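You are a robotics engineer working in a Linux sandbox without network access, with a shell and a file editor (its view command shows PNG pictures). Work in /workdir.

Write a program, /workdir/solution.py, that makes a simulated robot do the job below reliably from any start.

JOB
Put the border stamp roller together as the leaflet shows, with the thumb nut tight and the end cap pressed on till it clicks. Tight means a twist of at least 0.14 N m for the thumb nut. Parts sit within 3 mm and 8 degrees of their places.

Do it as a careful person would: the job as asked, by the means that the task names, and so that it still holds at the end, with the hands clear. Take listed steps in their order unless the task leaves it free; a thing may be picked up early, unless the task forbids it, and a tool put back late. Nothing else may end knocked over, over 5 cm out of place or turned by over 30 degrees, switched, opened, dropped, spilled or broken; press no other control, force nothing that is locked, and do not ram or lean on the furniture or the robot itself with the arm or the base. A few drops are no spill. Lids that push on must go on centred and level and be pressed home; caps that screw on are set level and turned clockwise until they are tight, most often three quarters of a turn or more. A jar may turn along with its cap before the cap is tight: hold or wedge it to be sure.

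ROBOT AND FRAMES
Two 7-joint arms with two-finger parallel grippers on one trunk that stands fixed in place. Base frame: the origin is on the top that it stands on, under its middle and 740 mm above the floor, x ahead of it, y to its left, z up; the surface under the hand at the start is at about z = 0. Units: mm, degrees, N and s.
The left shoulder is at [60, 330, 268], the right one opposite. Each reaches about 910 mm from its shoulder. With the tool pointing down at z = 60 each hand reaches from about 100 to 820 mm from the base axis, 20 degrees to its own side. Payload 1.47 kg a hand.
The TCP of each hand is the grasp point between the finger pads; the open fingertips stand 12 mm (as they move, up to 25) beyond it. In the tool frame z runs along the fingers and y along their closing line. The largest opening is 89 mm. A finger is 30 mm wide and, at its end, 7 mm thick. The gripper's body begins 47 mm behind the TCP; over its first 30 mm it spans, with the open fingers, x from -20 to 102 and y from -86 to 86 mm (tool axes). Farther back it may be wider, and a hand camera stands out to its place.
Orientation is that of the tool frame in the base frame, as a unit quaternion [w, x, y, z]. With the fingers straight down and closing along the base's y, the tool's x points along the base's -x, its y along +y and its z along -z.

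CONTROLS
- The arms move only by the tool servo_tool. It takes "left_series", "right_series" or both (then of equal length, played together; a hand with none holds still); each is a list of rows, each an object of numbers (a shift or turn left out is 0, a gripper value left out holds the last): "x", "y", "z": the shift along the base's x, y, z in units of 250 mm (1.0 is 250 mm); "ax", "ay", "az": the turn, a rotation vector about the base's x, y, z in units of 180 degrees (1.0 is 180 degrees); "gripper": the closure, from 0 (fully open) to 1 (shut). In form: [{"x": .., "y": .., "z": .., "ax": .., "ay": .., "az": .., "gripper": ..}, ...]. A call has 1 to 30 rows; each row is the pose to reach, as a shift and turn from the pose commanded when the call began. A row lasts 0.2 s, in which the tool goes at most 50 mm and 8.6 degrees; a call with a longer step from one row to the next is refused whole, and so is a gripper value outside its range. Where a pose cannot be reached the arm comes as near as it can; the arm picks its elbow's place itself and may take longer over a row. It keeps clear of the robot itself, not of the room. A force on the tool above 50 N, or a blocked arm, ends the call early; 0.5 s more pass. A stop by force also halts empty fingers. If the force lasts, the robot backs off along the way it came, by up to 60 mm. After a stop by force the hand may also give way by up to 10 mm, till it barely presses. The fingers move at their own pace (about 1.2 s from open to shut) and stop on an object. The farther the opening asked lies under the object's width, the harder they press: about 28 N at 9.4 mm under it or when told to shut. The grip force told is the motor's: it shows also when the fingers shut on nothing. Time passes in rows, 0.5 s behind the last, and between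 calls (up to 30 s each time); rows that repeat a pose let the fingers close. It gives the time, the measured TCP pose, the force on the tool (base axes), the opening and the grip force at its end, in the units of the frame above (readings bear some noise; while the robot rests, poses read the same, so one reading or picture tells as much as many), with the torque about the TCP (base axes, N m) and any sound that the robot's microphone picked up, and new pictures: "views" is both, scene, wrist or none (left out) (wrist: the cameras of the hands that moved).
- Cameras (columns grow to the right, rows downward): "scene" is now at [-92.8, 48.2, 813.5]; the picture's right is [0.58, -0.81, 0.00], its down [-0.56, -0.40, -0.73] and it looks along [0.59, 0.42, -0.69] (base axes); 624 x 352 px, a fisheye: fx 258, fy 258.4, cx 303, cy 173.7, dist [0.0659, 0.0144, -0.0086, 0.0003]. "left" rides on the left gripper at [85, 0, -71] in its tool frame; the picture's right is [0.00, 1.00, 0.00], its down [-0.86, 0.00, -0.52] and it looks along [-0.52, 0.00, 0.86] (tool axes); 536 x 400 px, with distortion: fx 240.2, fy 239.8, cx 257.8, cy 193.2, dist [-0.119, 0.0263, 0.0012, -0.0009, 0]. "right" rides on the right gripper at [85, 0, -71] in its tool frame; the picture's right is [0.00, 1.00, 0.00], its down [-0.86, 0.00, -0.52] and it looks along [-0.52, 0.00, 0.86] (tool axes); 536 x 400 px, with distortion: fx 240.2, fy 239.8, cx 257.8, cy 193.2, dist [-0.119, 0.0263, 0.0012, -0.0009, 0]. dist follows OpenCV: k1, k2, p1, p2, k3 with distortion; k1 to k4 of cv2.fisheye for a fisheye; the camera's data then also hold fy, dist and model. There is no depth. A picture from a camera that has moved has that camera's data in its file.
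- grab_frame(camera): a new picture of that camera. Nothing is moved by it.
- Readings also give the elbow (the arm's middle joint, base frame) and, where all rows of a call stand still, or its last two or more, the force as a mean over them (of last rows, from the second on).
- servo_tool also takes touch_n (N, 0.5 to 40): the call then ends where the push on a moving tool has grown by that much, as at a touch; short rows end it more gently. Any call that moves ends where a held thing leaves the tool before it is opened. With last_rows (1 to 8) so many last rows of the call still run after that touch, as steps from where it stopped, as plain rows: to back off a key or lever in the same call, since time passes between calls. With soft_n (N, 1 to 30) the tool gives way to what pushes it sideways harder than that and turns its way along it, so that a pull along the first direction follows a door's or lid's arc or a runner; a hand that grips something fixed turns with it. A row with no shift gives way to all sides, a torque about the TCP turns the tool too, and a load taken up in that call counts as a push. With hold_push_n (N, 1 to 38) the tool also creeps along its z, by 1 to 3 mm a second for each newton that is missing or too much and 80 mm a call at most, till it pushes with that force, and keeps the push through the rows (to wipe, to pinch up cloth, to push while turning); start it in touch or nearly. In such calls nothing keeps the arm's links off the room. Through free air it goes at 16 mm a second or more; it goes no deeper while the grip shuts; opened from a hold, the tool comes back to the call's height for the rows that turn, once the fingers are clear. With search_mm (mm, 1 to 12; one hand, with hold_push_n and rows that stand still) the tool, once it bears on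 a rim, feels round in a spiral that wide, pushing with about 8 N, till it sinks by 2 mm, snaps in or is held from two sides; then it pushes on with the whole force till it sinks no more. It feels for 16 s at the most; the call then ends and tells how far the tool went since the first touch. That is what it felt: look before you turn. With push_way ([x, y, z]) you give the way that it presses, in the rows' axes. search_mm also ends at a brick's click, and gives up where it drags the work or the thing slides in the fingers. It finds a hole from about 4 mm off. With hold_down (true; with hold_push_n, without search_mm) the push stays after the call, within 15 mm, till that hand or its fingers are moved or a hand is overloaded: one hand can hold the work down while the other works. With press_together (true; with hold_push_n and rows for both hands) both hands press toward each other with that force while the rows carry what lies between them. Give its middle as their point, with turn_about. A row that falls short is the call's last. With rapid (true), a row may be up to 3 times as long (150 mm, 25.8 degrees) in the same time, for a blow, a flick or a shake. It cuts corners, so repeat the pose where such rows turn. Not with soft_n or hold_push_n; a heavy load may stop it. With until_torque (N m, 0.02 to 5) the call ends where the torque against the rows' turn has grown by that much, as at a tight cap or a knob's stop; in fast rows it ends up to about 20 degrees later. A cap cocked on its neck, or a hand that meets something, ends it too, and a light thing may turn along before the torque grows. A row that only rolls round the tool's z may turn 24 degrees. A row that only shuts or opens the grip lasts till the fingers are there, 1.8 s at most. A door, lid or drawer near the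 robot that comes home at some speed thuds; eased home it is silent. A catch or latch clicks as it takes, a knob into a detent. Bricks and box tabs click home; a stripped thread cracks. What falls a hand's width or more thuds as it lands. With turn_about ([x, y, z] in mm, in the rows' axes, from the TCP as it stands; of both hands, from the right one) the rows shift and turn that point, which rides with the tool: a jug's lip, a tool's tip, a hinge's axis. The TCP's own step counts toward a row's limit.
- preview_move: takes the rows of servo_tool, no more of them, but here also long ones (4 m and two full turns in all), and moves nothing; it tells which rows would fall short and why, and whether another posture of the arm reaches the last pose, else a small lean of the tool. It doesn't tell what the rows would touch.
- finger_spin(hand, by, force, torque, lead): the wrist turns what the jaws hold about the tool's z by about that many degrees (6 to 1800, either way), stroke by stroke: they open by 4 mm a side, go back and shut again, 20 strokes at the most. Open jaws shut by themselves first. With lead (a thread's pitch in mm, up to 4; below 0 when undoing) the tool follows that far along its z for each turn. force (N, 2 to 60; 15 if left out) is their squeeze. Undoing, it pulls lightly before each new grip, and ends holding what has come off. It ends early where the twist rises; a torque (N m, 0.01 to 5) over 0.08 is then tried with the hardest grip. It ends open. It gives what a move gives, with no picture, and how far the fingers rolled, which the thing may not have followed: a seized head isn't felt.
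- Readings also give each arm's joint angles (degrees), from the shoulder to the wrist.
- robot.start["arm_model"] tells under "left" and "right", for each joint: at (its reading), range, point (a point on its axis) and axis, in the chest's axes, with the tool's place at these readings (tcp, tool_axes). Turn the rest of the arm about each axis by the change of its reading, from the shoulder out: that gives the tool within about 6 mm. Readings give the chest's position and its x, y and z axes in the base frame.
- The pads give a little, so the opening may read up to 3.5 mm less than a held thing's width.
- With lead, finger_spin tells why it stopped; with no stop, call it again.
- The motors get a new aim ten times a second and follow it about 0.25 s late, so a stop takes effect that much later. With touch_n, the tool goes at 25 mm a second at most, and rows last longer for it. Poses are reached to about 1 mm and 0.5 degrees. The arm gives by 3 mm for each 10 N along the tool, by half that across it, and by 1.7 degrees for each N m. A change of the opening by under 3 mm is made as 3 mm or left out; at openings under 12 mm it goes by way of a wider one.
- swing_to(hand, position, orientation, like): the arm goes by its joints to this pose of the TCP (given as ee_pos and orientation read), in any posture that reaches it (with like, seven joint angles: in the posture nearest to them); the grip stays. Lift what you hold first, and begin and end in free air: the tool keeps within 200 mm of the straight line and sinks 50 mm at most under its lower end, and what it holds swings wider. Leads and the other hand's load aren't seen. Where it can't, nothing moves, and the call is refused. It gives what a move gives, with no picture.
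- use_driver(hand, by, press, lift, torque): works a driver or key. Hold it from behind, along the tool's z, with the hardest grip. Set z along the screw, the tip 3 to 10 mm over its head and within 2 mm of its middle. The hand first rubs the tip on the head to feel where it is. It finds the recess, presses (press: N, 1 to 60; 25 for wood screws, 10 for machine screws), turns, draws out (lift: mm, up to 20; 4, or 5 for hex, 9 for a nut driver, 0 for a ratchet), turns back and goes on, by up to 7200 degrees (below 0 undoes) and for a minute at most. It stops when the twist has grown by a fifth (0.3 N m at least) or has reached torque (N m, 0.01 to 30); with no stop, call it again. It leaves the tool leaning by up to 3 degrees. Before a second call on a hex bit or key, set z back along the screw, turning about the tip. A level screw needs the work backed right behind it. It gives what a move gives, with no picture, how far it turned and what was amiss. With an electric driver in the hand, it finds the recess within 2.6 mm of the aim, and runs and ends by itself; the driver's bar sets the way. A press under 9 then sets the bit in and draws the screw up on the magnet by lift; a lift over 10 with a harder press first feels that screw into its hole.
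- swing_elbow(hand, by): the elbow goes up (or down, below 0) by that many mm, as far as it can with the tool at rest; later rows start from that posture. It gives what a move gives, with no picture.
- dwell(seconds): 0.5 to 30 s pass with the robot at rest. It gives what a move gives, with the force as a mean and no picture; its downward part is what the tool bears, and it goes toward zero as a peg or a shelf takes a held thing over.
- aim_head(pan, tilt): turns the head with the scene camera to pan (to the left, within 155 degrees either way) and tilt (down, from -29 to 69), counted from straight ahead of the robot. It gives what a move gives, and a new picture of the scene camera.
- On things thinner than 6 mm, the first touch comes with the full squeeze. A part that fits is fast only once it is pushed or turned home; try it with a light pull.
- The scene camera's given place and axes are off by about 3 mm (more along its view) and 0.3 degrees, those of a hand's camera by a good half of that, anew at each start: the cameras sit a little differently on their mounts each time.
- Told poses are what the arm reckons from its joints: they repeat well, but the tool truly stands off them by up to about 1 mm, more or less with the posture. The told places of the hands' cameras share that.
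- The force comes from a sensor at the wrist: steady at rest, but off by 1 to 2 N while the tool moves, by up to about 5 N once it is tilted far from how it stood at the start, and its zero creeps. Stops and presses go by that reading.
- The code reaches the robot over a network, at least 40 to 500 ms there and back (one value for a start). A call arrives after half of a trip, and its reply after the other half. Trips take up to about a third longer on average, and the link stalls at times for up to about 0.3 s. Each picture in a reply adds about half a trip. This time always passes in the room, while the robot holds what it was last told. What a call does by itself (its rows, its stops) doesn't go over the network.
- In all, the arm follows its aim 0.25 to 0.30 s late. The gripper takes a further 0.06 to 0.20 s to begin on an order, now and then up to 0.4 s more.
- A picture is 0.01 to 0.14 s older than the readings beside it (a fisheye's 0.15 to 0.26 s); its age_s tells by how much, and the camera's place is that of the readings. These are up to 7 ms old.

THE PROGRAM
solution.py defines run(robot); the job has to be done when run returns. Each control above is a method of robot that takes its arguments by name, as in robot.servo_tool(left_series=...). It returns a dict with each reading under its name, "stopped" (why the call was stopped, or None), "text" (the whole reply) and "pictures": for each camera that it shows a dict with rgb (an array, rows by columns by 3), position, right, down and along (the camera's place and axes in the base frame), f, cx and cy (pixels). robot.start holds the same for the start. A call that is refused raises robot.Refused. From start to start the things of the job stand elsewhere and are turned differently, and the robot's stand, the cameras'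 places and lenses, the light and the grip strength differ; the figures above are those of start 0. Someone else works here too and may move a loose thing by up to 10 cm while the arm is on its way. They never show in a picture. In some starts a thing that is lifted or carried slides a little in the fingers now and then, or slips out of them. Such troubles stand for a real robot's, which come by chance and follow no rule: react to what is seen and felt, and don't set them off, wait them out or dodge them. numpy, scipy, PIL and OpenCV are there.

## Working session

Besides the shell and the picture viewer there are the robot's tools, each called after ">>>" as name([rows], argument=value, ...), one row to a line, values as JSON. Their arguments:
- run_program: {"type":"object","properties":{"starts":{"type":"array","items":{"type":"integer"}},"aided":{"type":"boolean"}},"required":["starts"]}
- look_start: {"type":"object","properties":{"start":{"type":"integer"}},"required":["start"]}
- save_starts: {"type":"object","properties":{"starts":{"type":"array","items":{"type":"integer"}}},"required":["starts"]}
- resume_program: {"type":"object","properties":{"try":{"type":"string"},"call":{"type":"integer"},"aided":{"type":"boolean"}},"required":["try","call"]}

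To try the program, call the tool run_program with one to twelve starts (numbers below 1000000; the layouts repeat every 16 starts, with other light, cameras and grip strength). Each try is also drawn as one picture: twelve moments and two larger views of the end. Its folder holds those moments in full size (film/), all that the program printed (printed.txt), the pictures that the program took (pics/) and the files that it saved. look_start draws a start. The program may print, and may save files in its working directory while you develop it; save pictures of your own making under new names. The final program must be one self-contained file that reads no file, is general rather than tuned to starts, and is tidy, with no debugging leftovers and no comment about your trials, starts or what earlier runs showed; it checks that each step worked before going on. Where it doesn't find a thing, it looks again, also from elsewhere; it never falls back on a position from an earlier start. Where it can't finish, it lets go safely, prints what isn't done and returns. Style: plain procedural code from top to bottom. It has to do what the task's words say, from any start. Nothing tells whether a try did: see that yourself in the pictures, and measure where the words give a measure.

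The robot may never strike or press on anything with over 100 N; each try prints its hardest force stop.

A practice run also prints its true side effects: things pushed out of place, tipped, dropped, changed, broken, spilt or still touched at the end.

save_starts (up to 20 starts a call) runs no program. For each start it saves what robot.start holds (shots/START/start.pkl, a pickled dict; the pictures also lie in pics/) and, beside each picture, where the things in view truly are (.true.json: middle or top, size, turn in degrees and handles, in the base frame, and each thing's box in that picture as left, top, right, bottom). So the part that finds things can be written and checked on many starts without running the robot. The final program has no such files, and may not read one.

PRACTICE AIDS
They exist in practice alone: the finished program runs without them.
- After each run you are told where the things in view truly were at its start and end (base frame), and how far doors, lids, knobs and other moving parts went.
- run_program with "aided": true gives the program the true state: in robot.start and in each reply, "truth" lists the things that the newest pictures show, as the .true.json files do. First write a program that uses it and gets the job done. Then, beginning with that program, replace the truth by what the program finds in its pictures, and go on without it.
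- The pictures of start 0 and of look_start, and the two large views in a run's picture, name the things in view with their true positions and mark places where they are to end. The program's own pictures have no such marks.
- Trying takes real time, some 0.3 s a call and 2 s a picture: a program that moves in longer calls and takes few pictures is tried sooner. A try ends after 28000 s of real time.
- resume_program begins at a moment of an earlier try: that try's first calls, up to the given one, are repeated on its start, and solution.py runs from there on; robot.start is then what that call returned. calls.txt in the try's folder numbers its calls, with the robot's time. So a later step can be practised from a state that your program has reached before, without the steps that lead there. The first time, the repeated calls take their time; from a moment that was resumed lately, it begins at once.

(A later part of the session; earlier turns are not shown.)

View /workdir/pics/ov0.png

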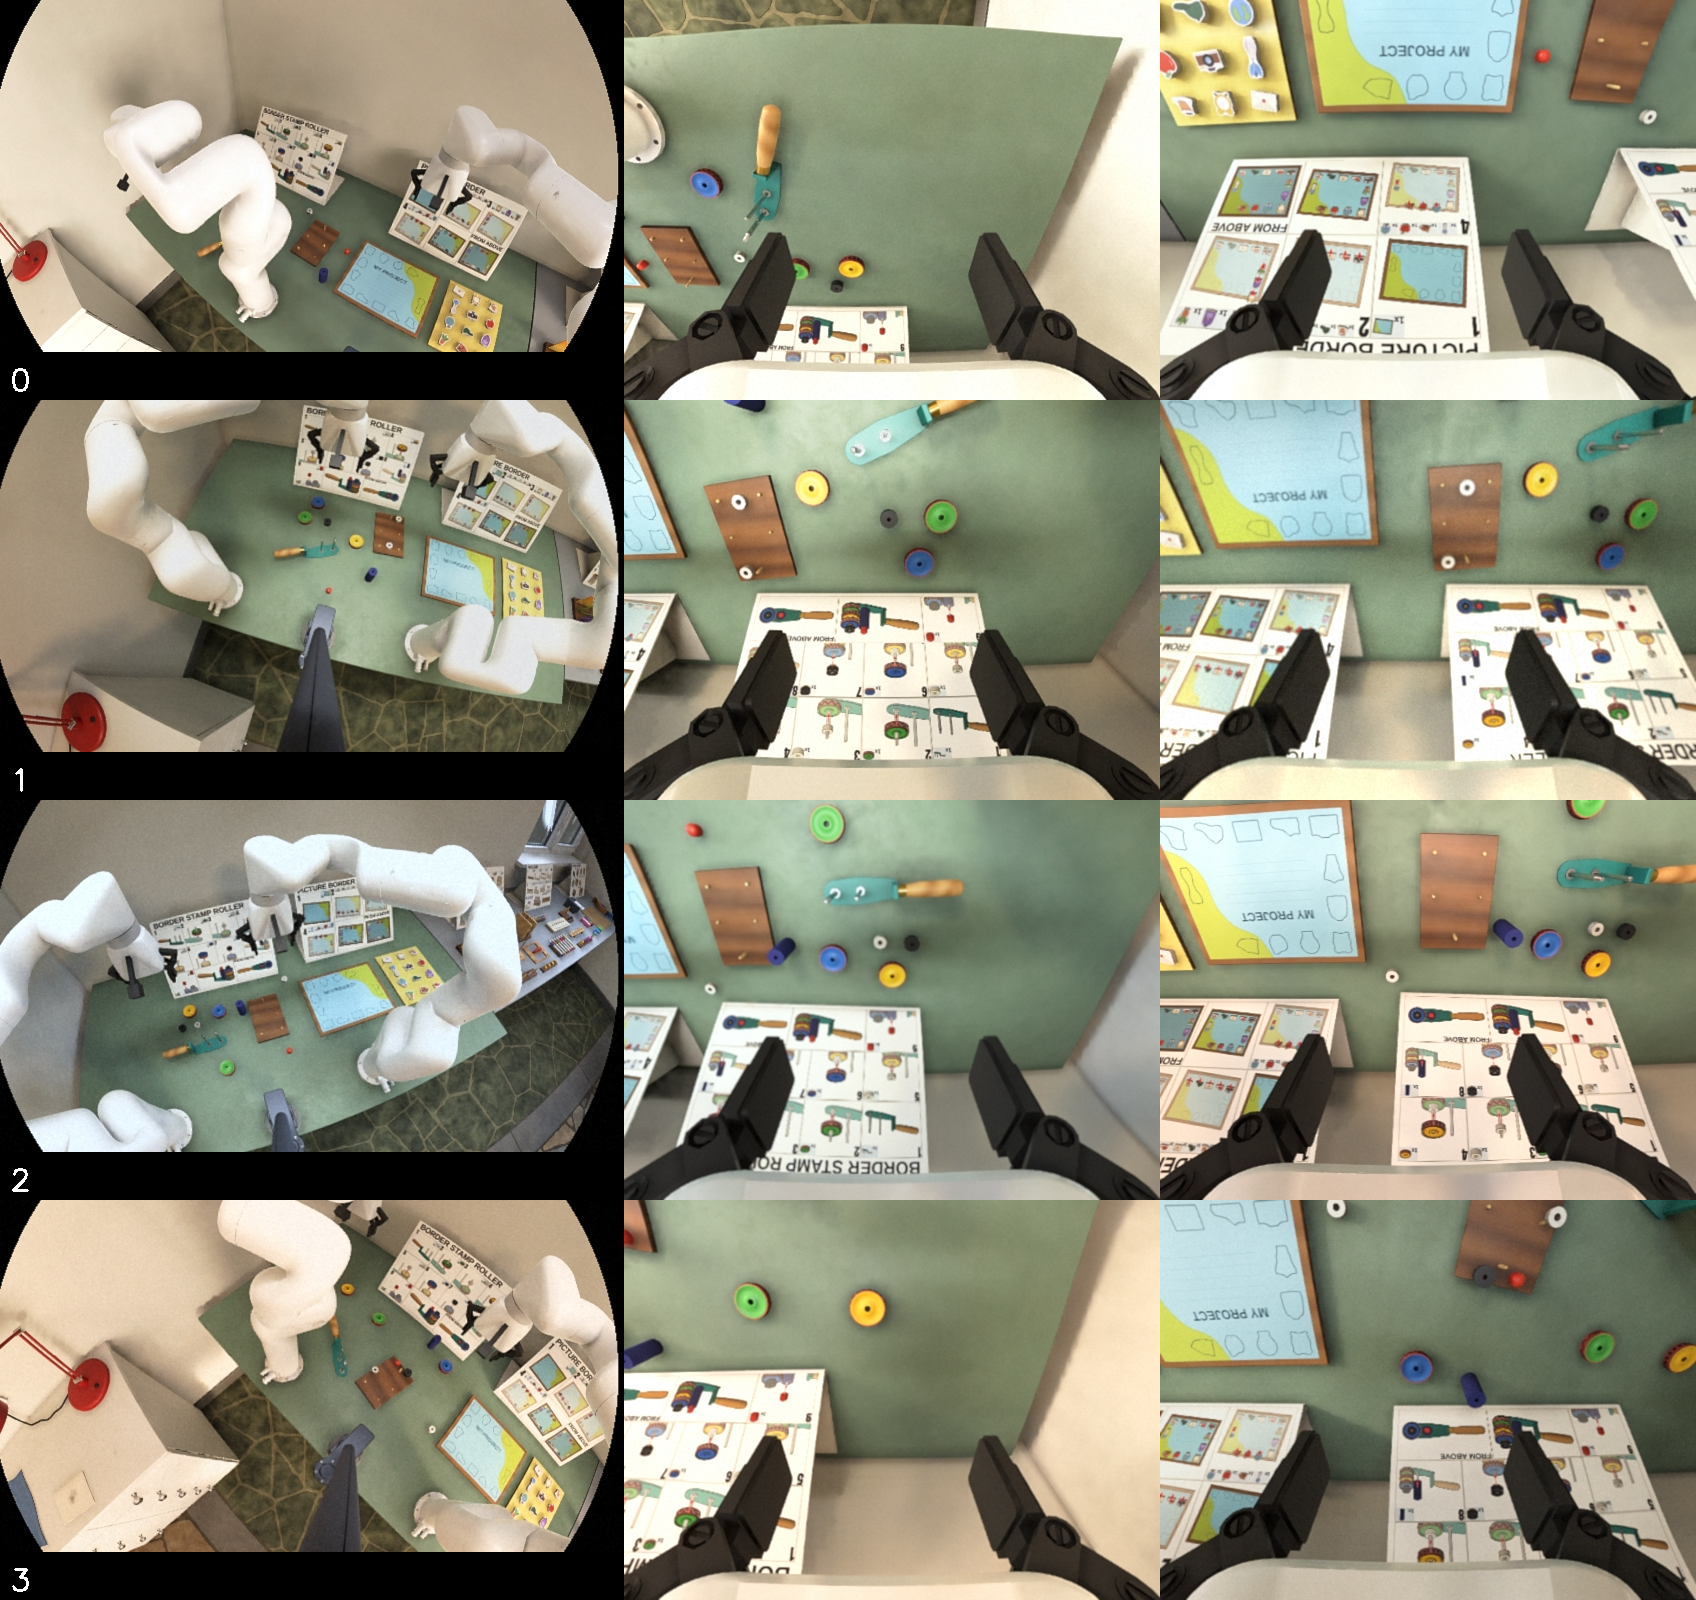

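View /workdir/pics/ov1.png

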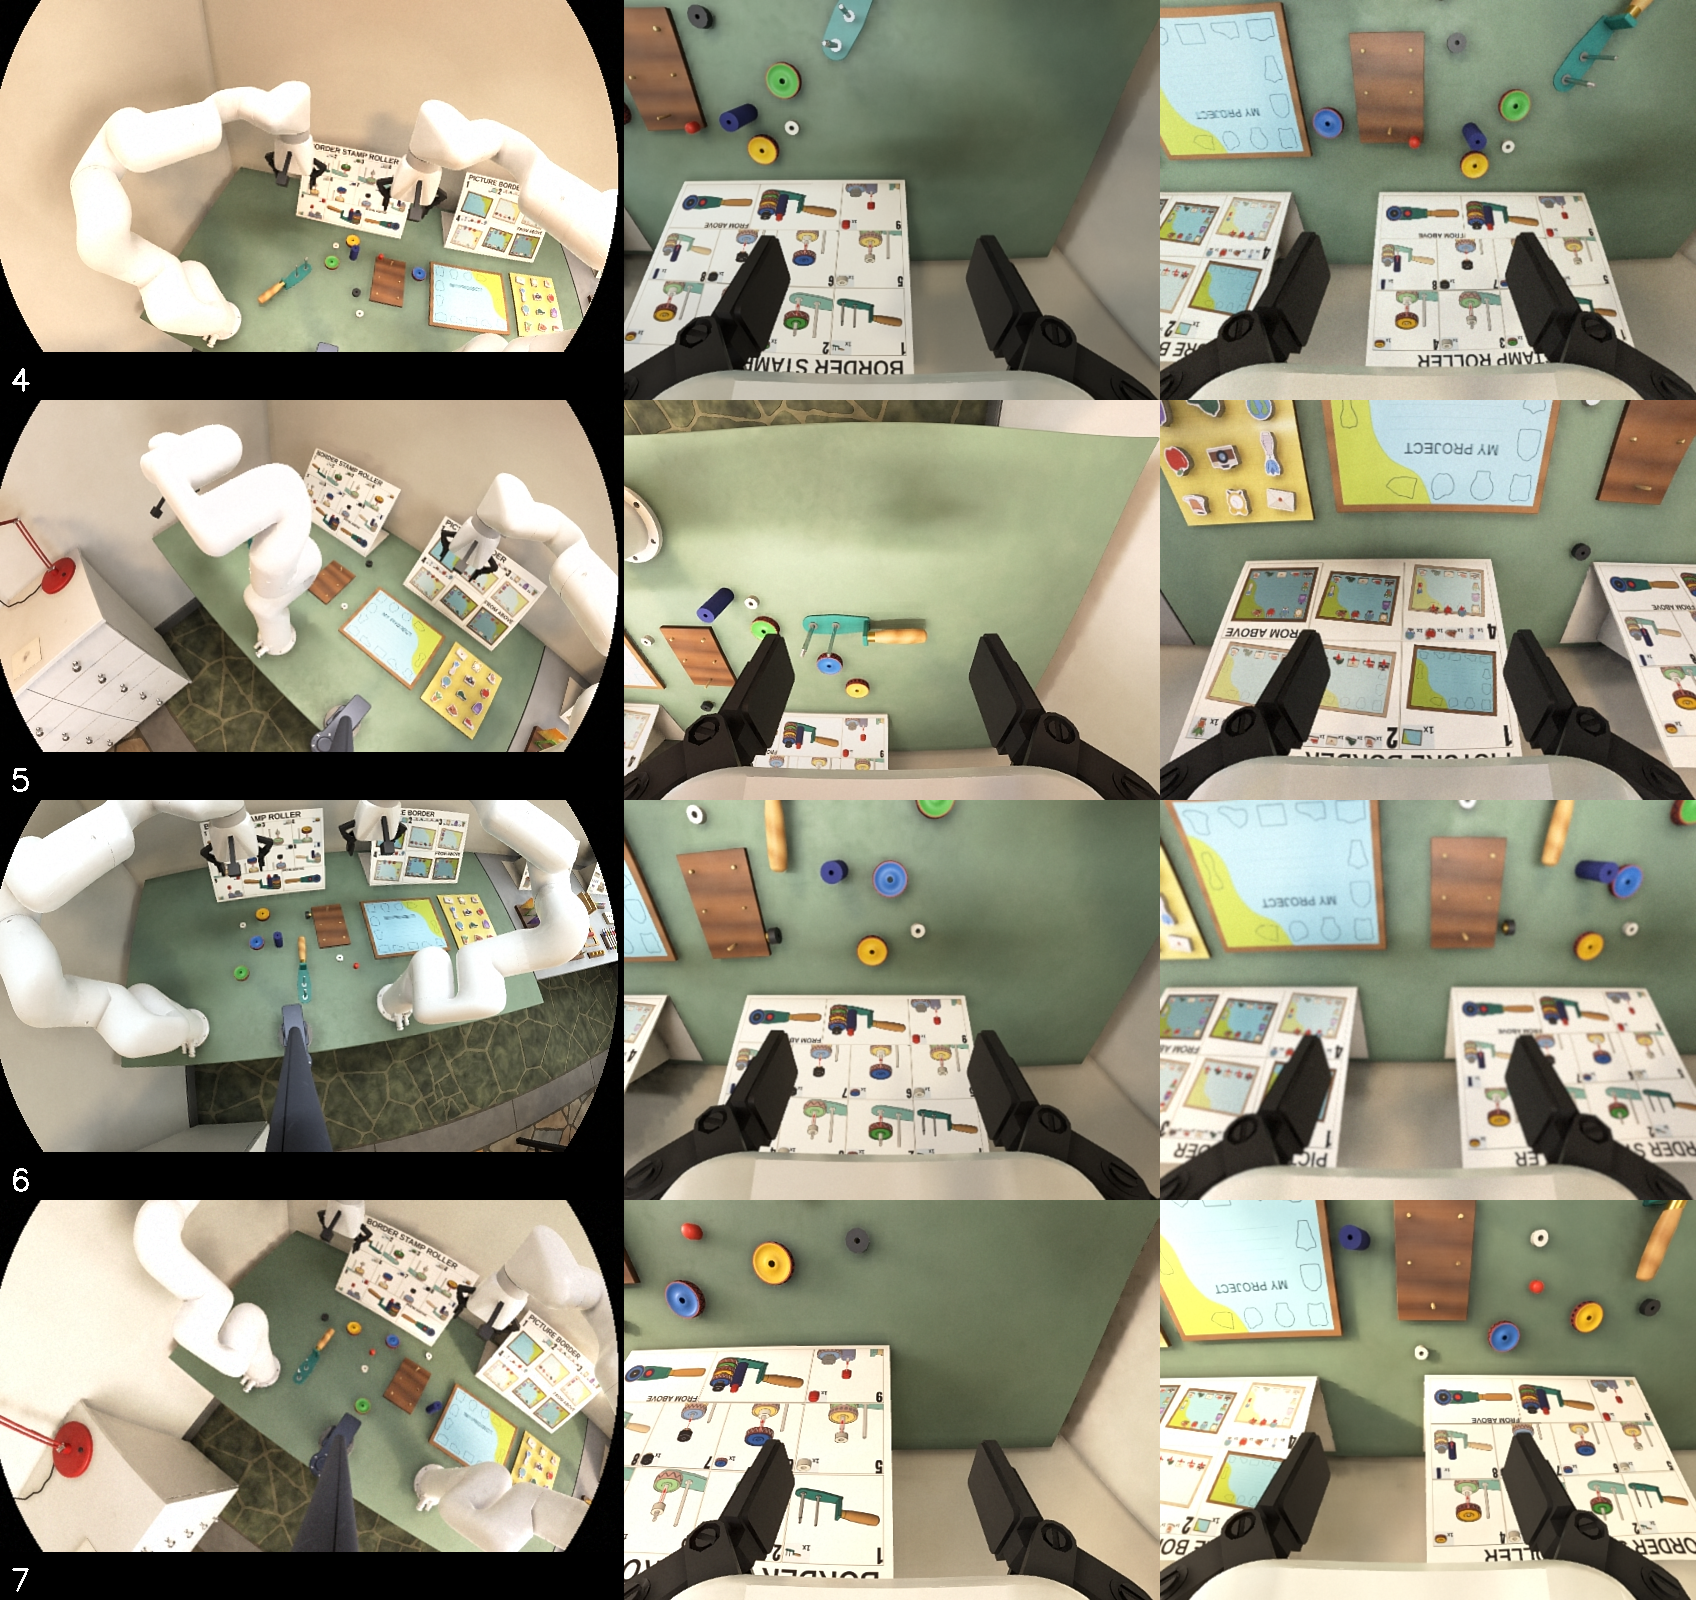

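View /workdir/pics/ov2.png

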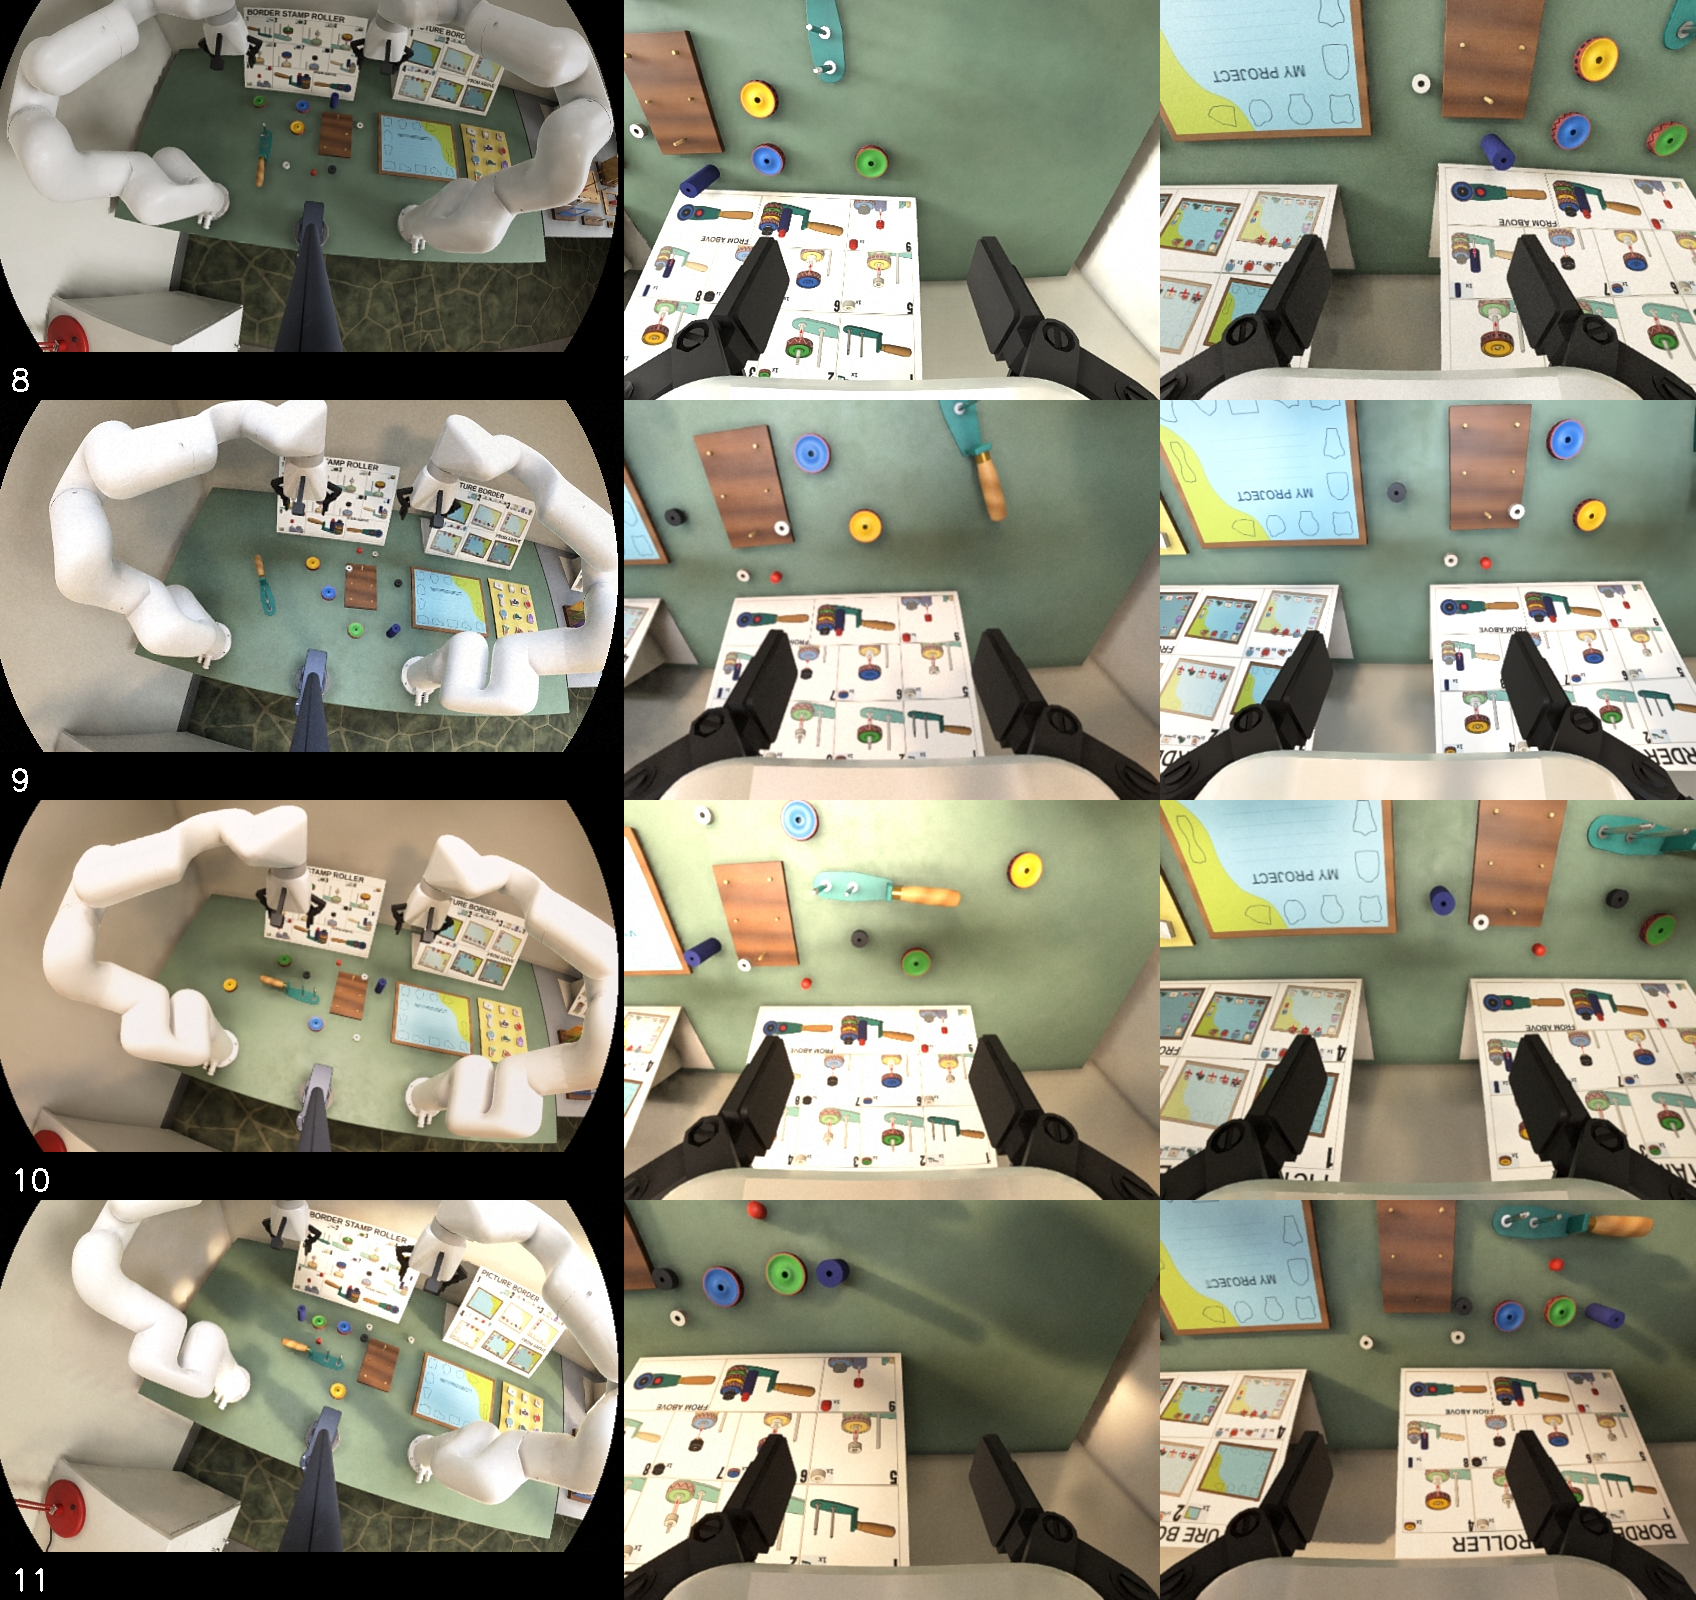

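View /workdir/pics/ov3.png

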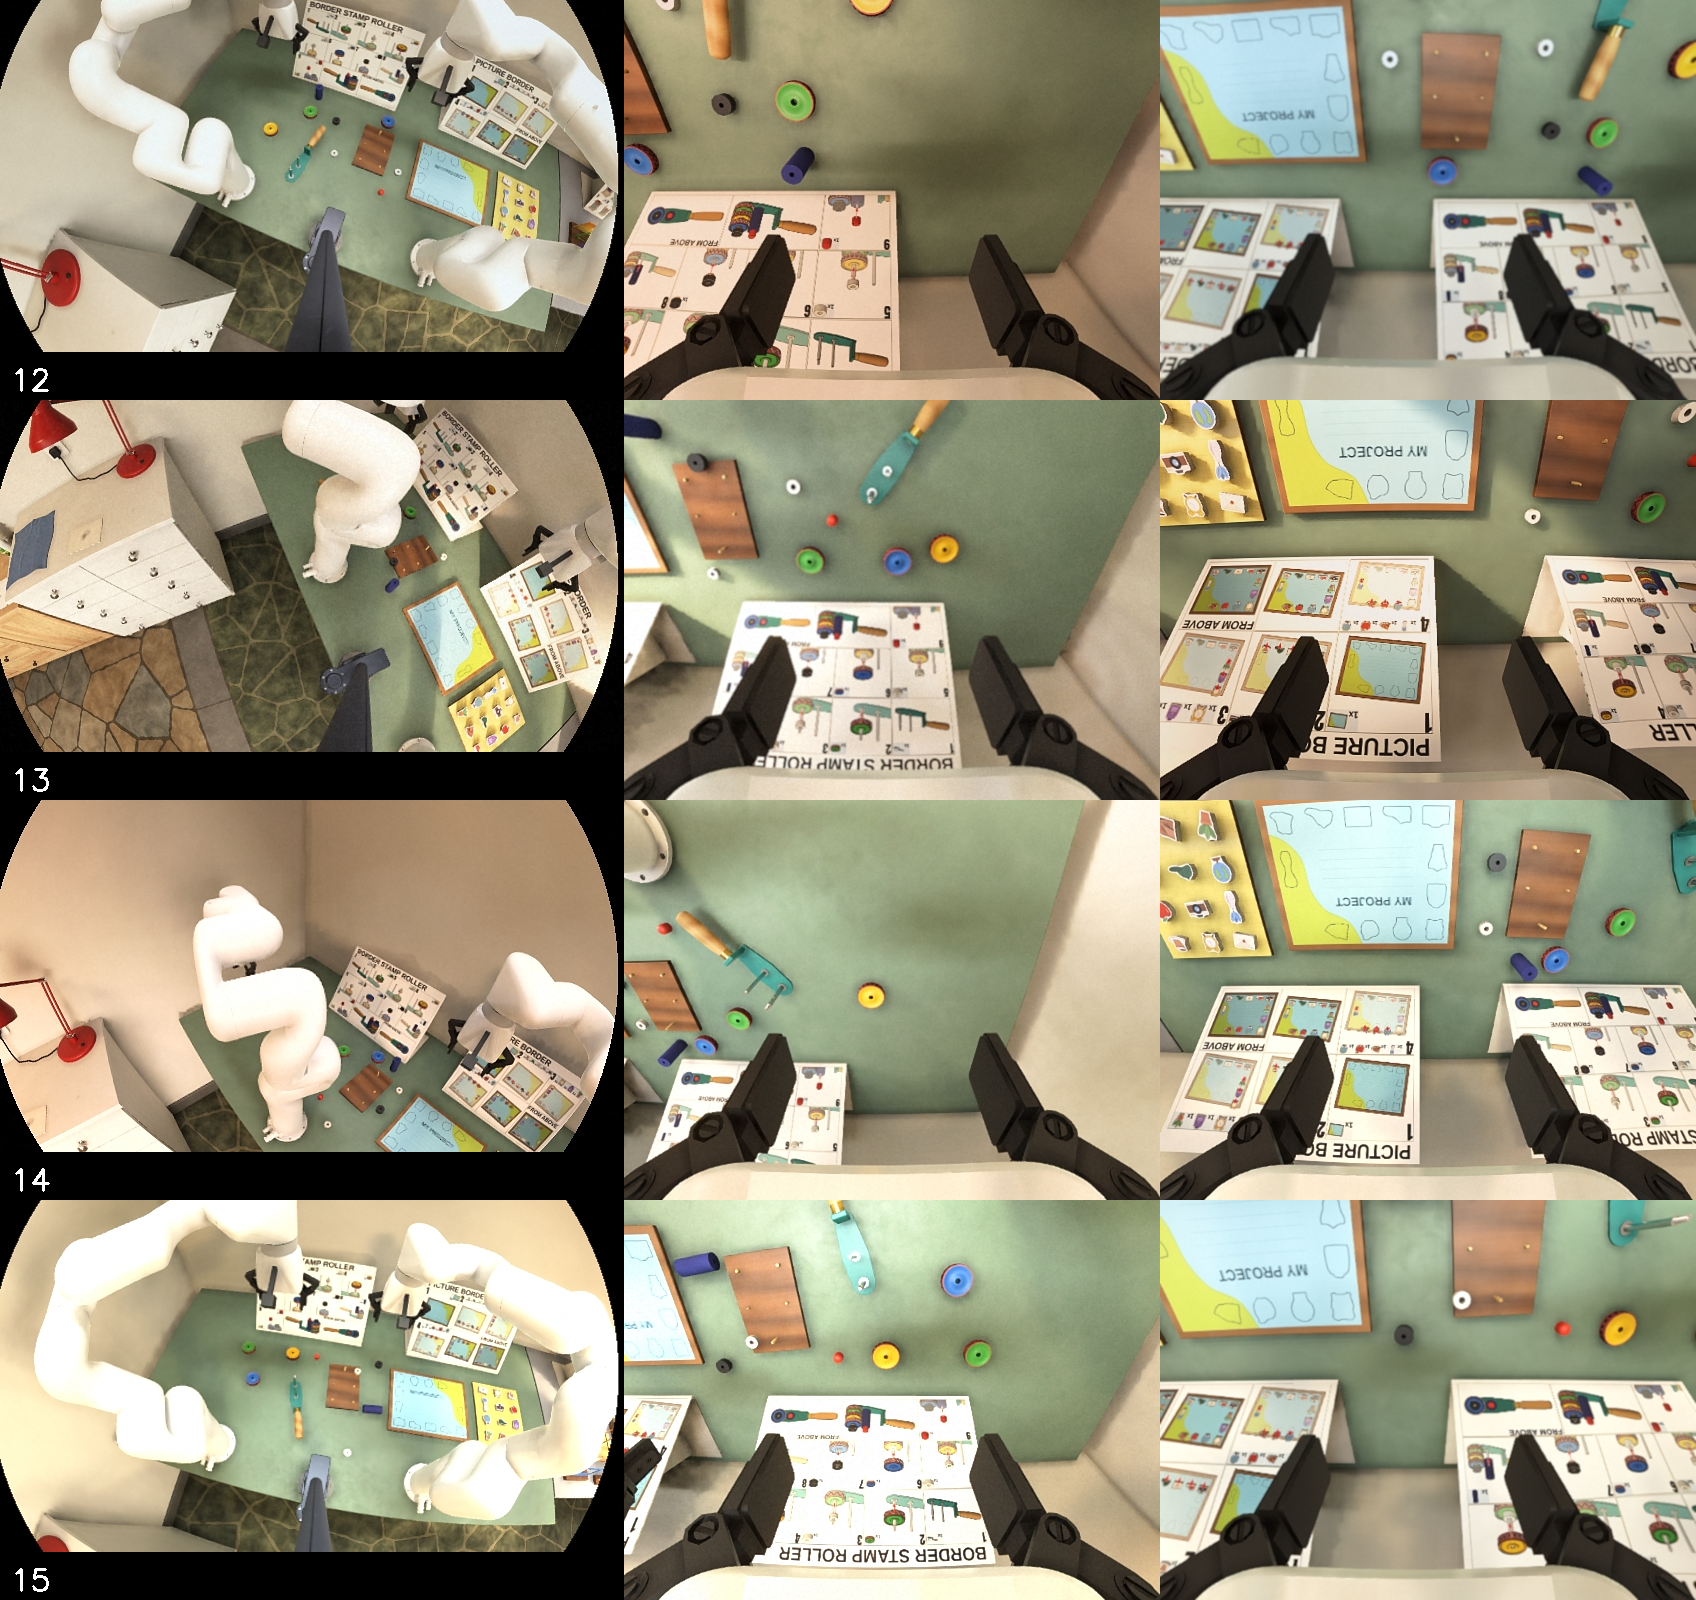

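```bash
cd /workdir; python3 -c "
import json
for s in range(16):
    t=json.load(open(f'shots/{s}/pics/000_scene.true.json'))['things']
    print(s,'; '.join(f\"{x['name']} {[int(v) for v in x['centre']]}\"+(f\" y{x['yaw']:.0f} {[int(v) for v in x['size']]}\" if x['name'] in('roller frame','leaflet') else '')+(f' t{x[\"tilt\"]}' if x['tilt'] else '') for x in t))
print({(x['name'],tuple(x['size'])) for s in range(16) for x in json.load(open(f'shots/{s}/pics/000_scene.true.json'))['things']})
"
```

```text
0 roller frame [140, 554, 40] y-21 [218, 44, 81]; green stamp wheel [367, 555, 7]; spacer [452, 398, 5]; yellow stamp wheel [357, 668, 7]; spacer [337, 439, 5]; blue stamp wheel [164, 436, 7]; ink roller [238, 201, 31]; thumb nut [415, 633, 9]; end cap [373, 185, 9]; leaflet [631, -120, 133] y-90 [420, 193, 265]; project board [337, 0, 6]; peg board [347, 300, 18]
1 roller frame [259, 107, 40] y-64 [218, 44, 81]; green stamp wheel [391, 151, 7]; spacer [484, -181, 15]; yellow stamp wheel [348, -45, 7]; spacer [362, -160, 15]; blue stamp wheel [471, 123, 7]; ink roller [230, -113, 31]; thumb nut [395, 70, 9]; peg board [416, -156, 18]; leaflet [631, 30, 133] y-90 [420, 193, 265]; project board [337, -450, 6]
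2 roller frame [302, 214, 40] y-86 [218, 44, 81]; green stamp wheel [208, 121, 7]; spacer [485, -154, 5]; yellow stamp wheel [456, 220, 7]; spacer [392, 198, 5]; blue stamp wheel [422, 112, 7]; ink roller [396, 29, 31]; thumb nut [392, 253, 9]; end cap [205, -85, 9]; peg board [347, -50, 18]; leaflet [623, 66, 133] y-92 [420, 193, 265]; project board [337, -350, 6]
3 roller frame [231, 255, 40] y-125 [218, 44, 81]; green stamp wheel [423, 227, 7]; spacer [256, 109, 15]; yellow stamp wheel [437, 394, 7]; spacer [249, -155, 5]; blue stamp wheel [462, -61, 7]; ink roller [489, 26, 31]; thumb nut [328, 26, 19]; end cap [330, 71, 19]; peg board [256, 60, 18]; leaflet [633, 111, 133] y-90 [420, 193, 265]; project board [337, -350, 6]
4 roller frame [244, 180, 40] y-30 [218, 44, 81]; green stamp wheel [366, 54, 7]; spacer [437, 55, 5]; yellow stamp wheel [474, -1, 7]; spacer [210, -72, 5]; blue stamp wheel [396, -256, 7]; ink roller [412, -14, 31]; thumb nut [277, -48, 9]; end cap [428, -110, 19]; peg board [347, -150, 18]; leaflet [631, 30, 133] y-90 [420, 193, 265]
5 roller frame [253, 697, 40] y-89 [218, 44, 81]; green stamp wheel [262, 517, 7]; spacer [204, 508, 5]; yellow stamp wheel [428, 678, 7]; spacer [301, 243, 5]; blue stamp wheel [350, 627, 7]; ink roller [191, 462, 31]; thumb nut [515, 292, 9]; leaflet [631, -70, 133] y-90 [420, 193, 265]; project board [337, 50, 6]
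6 roller frame [207, -51, 40] y176 [218, 44, 81]; green stamp wheel [225, 152, 7]; spacer [409, 140, 5]; yellow stamp wheel [444, 66, 7]; spacer [236, -177, 5]; blue stamp wheel [331, 94, 7]; ink roller [318, 18, 31]; thumb nut [414, -96, 14] t90; end cap [201, -226, 9]; peg board [368, -169, 18]; leaflet [631, 30, 133] y-90 [420, 193, 265]; project board [337, -450, 6]
7 roller frame [196, 212, 40] y-179 [218, 44, 81]; green stamp wheel [145, -7, 7]; spacer [439, -117, 5]; yellow stamp wheel [369, 160, 7]; spacer [259, 52, 5]; blue stamp wheel [408, 20, 7]; ink roller [265, -205, 31]; thumb nut [347, 269, 9]; end cap [326, 61, 9]; leaflet [578, 99, 133] y-90 [420, 193, 265]; peg board [297, -100, 18]; project board [287, -400, 6]
8 roller frame [228, 183, 40] y4 [218, 44, 81]; green stamp wheel [452, 240, 7]; spacer [210, 104, 5]; yellow stamp wheel [354, 85, 7]; spacer [391, -132, 5]; blue stamp wheel [446, 78, 7]; ink roller [470, -33, 31]; thumb nut [211, -46, 9]; peg board [347, -50, 18]; leaflet [606, 99, 133] y-93 [420, 193, 265]; project board [337, -350, 6]; leaflet [631, -470, 133] y-90 [420, 193, 265]
9 roller frame [282, 213, 40] y-154 [218, 44, 81]; green stamp wheel [180, -110, 7]; spacer [398, -65, 15]; yellow stamp wheel [400, 63, 7]; spacer [484, -159, 5]; blue stamp wheel [295, -7, 7]; ink roller [187, -226, 31]; thumb nut [374, -247, 9]; end cap [489, -99, 9]; peg board [344, -115, 18]; leaflet [624, 19, 133] y-88 [420, 193, 265]; project board [337, -450, 6]
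10 roller frame [319, 169, 40] y-94 [218, 44, 81]; green stamp wheel [440, 224, 7]; spacer [208, -85, 5]; yellow stamp wheel [285, 383, 7]; spacer [437, -77, 15]; blue stamp wheel [224, 53, 7]; ink roller [404, -136, 31]; thumb nut [396, 128, 9]; end cap [481, 25, 9]; peg board [359, -37, 18]; project board [337, -350, 6]; leaflet [631, 130, 133] y-90 [420, 193, 265]; leaflet [631, -470, 133] y-90 [420, 193, 265]
11 roller frame [247, 119, 40] y-90 [218, 44, 81]; green stamp wheel [375, 142, 7]; spacer [433, -189, 5]; yellow stamp wheel [158, 2, 7]; spacer [424, -30, 5]; blue stamp wheel [386, 53, 7]; ink roller [373, 208, 31]; thumb nut [371, -25, 9]; end cap [303, 118, 9]; leaflet [581, 80, 133] y-90 [420, 193, 265]; peg board [297, -100, 18]
12 roller frame [234, 156, 40] y170 [218, 44, 81]; green stamp wheel [397, 207, 7]; spacer [275, 72, 5]; yellow stamp wheel [277, 307, 7]; spacer [296, -150, 5]; blue stamp wheel [474, -67, 7]; ink roller [477, 206, 31]; thumb nut [396, 108, 9]; end cap [206, -116, 9]; peg board [347, -50, 18]; leaflet [631, 130, 133] y-90 [420, 193, 265]; project board [337, -350, 6]
13 roller frame [249, 573, 40] y-36 [218, 44, 81]; green stamp wheel [438, 405, 7]; spacer [463, 200, 5]; yellow stamp wheel [415, 648, 7]; spacer [308, 394, 5]; blue stamp wheel [441, 565, 7]; ink roller [211, 179, 31]; thumb nut [263, 251, 19]; end cap [365, 453, 9]; leaflet [631, -170, 133] y-90 [420, 193, 265]; project board [337, -50, 6]; leaflet [629, 452, 133] y-91 [420, 193, 265]; peg board [347, 250, 18]
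14 roller frame [254, 463, 40] y40 [218, 44, 81]; green stamp wheel [397, 410, 7]; spacer [418, 156, 5]; yellow stamp wheel [339, 690, 7]; spacer [151, 241, 5]; blue stamp wheel [475, 300, 7]; ink roller [479, 228, 31]; thumb nut [311, 159, 9]; end cap [200, 328, 9]; project board [337, -50, 6]; peg board [347, 250, 18]; leaflet [631, -170, 133] y-90 [420, 193, 265]
15 roller frame [231, 104, 40] y17 [218, 44, 81]; green stamp wheel [438, 339, 7]; spacer [120, -79, 5]; yellow stamp wheel [444, 167, 7]; spacer [411, -76, 15]; blue stamp wheel [310, 281, 7]; ink roller [277, -141, 14] t90; thumb nut [460, -153, 9]; end cap [448, 78, 9]; peg board [348, -35, 18]; project board [337, -350, 6]; leaflet [631, 130, 133] y-90 [420, 193, 265]; leaflet [631, -470, 133] y-90 [420, 193, 265]
{('yellow stamp wheel', (52.0, 51.0, 14.0)), ('thumb nut', (28.0, 28.0, 17.0)), ('green stamp wheel', (52.0, 51.0, 14.0)), ('ink roller', (28.0, 28.0, 62.0)), ('project board', (304.0, 240.0, 11.0)), ('leaflet', (420.0, 193.0, 265.0)), ('end cap', (18.0, 18.0, 18.0)), ('peg board', (110.0, 170.0, 35.0)), ('blue stamp wheel', (52.0, 51.0, 14.0)), ('roller frame', (218.0, 44.0, 81.0)), ('spacer', (22.0, 22.0, 10.0))}
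```

>>> save_starts(starts=[16,17,21,22,24,31,33,37,38,40,47,1001,1005,1006,1007,1013])

```text
shots/16: start.pkl, pics/000_scene.true.json, pics/000_right.true.json, pics/000_left.true.json
shots/17: start.pkl, pics/000_scene.true.json, pics/000_right.true.json, pics/000_left.true.json
shots/21: start.pkl, pics/000_scene.true.json, pics/000_right.true.json, pics/000_left.true.json
shots/22: start.pkl, pics/000_scene.true.json, pics/000_right.true.json, pics/000_left.true.json
shots/24: start.pkl, pics/000_scene.true.json, pics/000_right.true.json, pics/000_left.true.json
shots/31: start.pkl, pics/000_scene.true.json, pics/000_right.true.json, pics/000_left.true.json
shots/33: start.pkl, pics/000_scene.true.json, pics/000_right.true.json, pics/000_left.true.json
shots/37: start.pkl, pics/000_scene.true.json, pics/000_right.true.json, pics/000_left.true.json
shots/38: start.pkl, pics/000_scene.true.json, pics/000_right.true.json, pics/000_left.true.json
shots/40: start.pkl, pics/000_scene.true.json, pics/000_right.true.json, pics/000_left.true.json
shots/47: start.pkl, pics/000_scene.true.json, pics/000_right.true.json, pics/000_left.true.json
shots/1001: start.pkl, pics/000_scene.true.json, pics/000_right.true.json, pics/000_left.true.json
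shots/1005: start.pkl, pics/000_scene.true.json, pics/000_right.true.json, pics/000_left.true.json
shots/1006: start.pkl, pics/000_scene.true.json, pics/000_right.true.json, pics/000_left.true.json
shots/1007: start.pkl, pics/000_scene.true.json, pics/000_right.true.json, pics/000_left.true.json
shots/1013: start.pkl, pics/000_scene.true.json, pics/000_right.true.json, pics/000_left.true.json
```

```bash
cd /workdir; python3 -c "
import json
for s in [16, 17, 21, 22, 24, 31, 33, 37, 38, 40, 47, 1001, 1005, 1006, 1007, 1013]:
    t=json.load(open(f'shots/{s}/pics/000_scene.true.json'))['things']
    print(s,s%16,'; '.join(f\"{x['name'][:6]} {[int(v) for v in x['centre']]}\"+(f\" y{x['yaw']:.0f}\" if x['name'] in('roller frame','leaflet') else '')+(f' t{x[\"tilt\"]}' if x['tilt'] else '') for x in t if x['name'] in ('roller frame','end cap','thumb nut','ink roller','leaflet')))
"
```

```text
16 0 roller [140, 554, 40] y-21; ink ro [238, 201, 31]; thumb  [415, 633, 9]; end ca [373, 185, 9]; leafle [631, -120, 133] y-90
17 1 roller [259, 107, 40] y-64; ink ro [230, -113, 31]; thumb  [395, 70, 9]; leafle [631, 30, 133] y-90; leafle [631, -570, 133] y-90
21 5 roller [253, 697, 40] y-89; ink ro [191, 462, 31]; thumb  [515, 292, 9]; leafle [631, -70, 133] y-90
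22 6 roller [207, -51, 40] y176; ink ro [318, 18, 31]; thumb  [414, -96, 14] t90; end ca [201, -226, 9]; leafle [631, 30, 133] y-90
24 8 roller [228, 183, 40] y4; ink ro [470, -33, 31]; thumb  [211, -46, 9]; end ca [195, 13, 9]; leafle [606, 99, 133] y-93; leafle [631, -470, 133] y-90
31 15 roller [231, 104, 40] y17; ink ro [277, -141, 14] t90; thumb  [460, -153, 9]; end ca [448, 77, 9]; leafle [631, 130, 133] y-90; leafle [631, -470, 133] y-90
33 1 roller [259, 107, 40] y-64; ink ro [230, -113, 31]; thumb  [395, 70, 9]; end ca [151, 5, 9]; leafle [631, -570, 133] y-90; leafle [631, 30, 133] y-90
37 5 roller [253, 697, 40] y-89; ink ro [191, 462, 31]; thumb  [515, 292, 9]; end ca [402, 488, 9]; leafle [631, -70, 133] y-90
38 6 roller [207, -51, 40] y176; ink ro [318, 18, 31]; thumb  [414, -95, 14] t90; leafle [631, 30, 133] y-90; leafle [631, -570, 133] y-90
40 8 roller [228, 183, 40] y4; ink ro [470, -33, 31]; thumb  [211, -46, 9]; leafle [606, 99, 133] y-93; leafle [631, -470, 133] y-90
47 15 roller [231, 104, 40] y17; ink ro [277, -141, 14] t90; thumb  [460, -153, 9]; end ca [448, 77, 9]; leafle [631, 130, 133] y-90; leafle [631, -470, 133] y-90
1001 9 roller [282, 213, 40] y-154; ink ro [187, -226, 31]; thumb  [374, -247, 9]; end ca [489, -99, 9]; leafle [631, -570, 133] y-90; leafle [624, 19, 133] y-88
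1005 13 roller [249, 573, 40] y-36; ink ro [211, 179, 31]; thumb  [263, 251, 19]; end ca [365, 453, 9]; leafle [629, 452, 133] y-91; leafle [631, -170, 133] y-90
1006 14 roller [254, 463, 40] y40; ink ro [479, 228, 31]; thumb  [311, 159, 9]; end ca [200, 328, 9]; leafle [625, 417, 133] y-90; leafle [631, -170, 133] y-90
1007 15 roller [231, 104, 40] y17; ink ro [277, -141, 14] t90; thumb  [460, -153, 9]; end ca [448, 77, 9]; leafle [631, 130, 133] y-90
1013 5 roller [253, 697, 40] y-89; ink ro [191, 462, 31]; thumb  [515, 292, 9]; end ca [402, 488, 9]; leafle [631, -70, 133] y-90; leafle [632, 536, 133] y-90
```

```bash
mkdir -p /workdir/dev; cd /workdir; cat > dev/lib0.py <<'EOF'
import numpy as np, cv2, pickle
from scipy.spatial.transform import Rotation as Rot
S = {}
def note(r):
    S['last'] = r
    return r
def pose(hand, r=None):
    r = r or S['last']
    return np.array(r[hand+'_ee_pos'], float), Rot.from_quat(r[hand+'_orientation'], scalar_first=True).as_matrix()
def down(yaw, pitch=0.0):
    "yaw: heading of the camera's view; pitch: fingers lean forward"
    return Rot.from_euler('z', yaw, degrees=True).as_matrix() @ Rot.from_euler('y', 180-pitch, degrees=True).as_matrix()
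def init(robot):
    S['robot'] = robot; note(robot.start)
    S['cmd'] = {h: pose(h) for h in ('left','right')}
def move(hand, p=None, R=None, grip=None, step=40, turn=8, hold=0, **kw):
    robot = S['robot']
    p0, R0 = S['cmd'][hand]
    p = p0 if p is None else np.array(p, float); R = R0 if R is None else R
    rv = Rot.from_matrix(R @ R0.T).as_rotvec(degrees=True)
    n = int(max(1, np.ceil(np.linalg.norm(p-p0)/step), np.ceil(np.linalg.norm(rv)/turn)))
    fr = [(i+1)/n for i in range(n)] + [1.0]*hold
    base = 0
    views = kw.pop('views', None)
    while fr:
        part, fr = fr[:30], fr[30:]
        rows = []
        for f in part:
            d = (p-p0)*(f-base)/250; a = rv*(f-base)/180
            row = dict(x=d[0], y=d[1], z=d[2], ax=a[0], ay=a[1], az=a[2])
            if grip is not None: row['gripper'] = grip
            rows.append({k: float(v) for k, v in row.items()})
        base = part[-1]
        if not fr and views: kw['views'] = views
        r = note(robot.servo_tool(**{hand+'_series': rows}, **kw))
        if r['stopped']:
            print('stopped', r['stopped']); S['cmd'][hand] = pose(hand); return r
    S['cmd'][hand] = (p, R)
    return r
def snap(cam, name):
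    r = S['robot'].grab_frame(camera=cam)
    d = dict(r['pictures'][cam]); d['truth'] = r.get('truth'); d['state'] = {k: v for k, v in S['last'].items() if k not in ('pictures',)}
    pickle.dump(d, open(name+'.pkl', 'wb'))
    return d
CAM = np.array([85., 0, -71])
def cam_at(hand, c, R, **kw):
    return move(hand, np.array(c) - R @ CAM, R, **kw)
EOF
cat > dev/e1.py <<'EOF'
def run(robot):
    init(robot)
    r = move('right', [330,-330,330])
    print(r['text']); print([k for k in r])
    R = down(0, 45)
    n = np.array([-0.89,0,0.45]); u = np.array([0.45,0,0.89]); b = np.array([527,70,0.])
    for i,s in enumerate([225,140,55]):
        for j,y in enumerate([105,-105] if i%2==0 else [-105,105]):
            c = b+u*s+np.array([0,y,0])+n*150+u*25
            R = down(0, 45 if i<2 else 35)
            r = cam_at('left', c, R)
            print(pose('left')[0], S['cmd']['left'][0])
            d=snap('left', f'leaf{i}{"L" if y>0 else "R"}')
    print(d['truth'])
    move('left',[330,160,250],down(0))
    for k,(p,R) in enumerate([([330,160,140],down(0)),([310,160,110],down(0)),([250,160,90],down(0,40)),([230,200,110],down(0,45))]):
        move('left',p,R); snap('left',f'frame{k}')
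    move('left',[300,200,200],down(0))
    for name,p in [('nut',[392,253]),('spacer',[392,198]),('yellow',[456,220]),('blue',[422,112]),('green',[208,121])]:
        move('left',[p[0]+5,p[1],130]); move('left',[p[0]+5,p[1],35]); snap('left',name); move('left',[p[0]+5,p[1],130])
    move('left',[400,29,130]); move('left',[400,29,85]); snap('left','roller'); move('left',[400,29,150])
    move('left',[205,-85,150],down(-40)); r=move('left',[205,-85,35]); snap('left','cap'); print(r['text'])
    move('left',[205,-85,150])
EOF
cat dev/lib0.py dev/e1.py > solution.py
```

```text
(no output)
```

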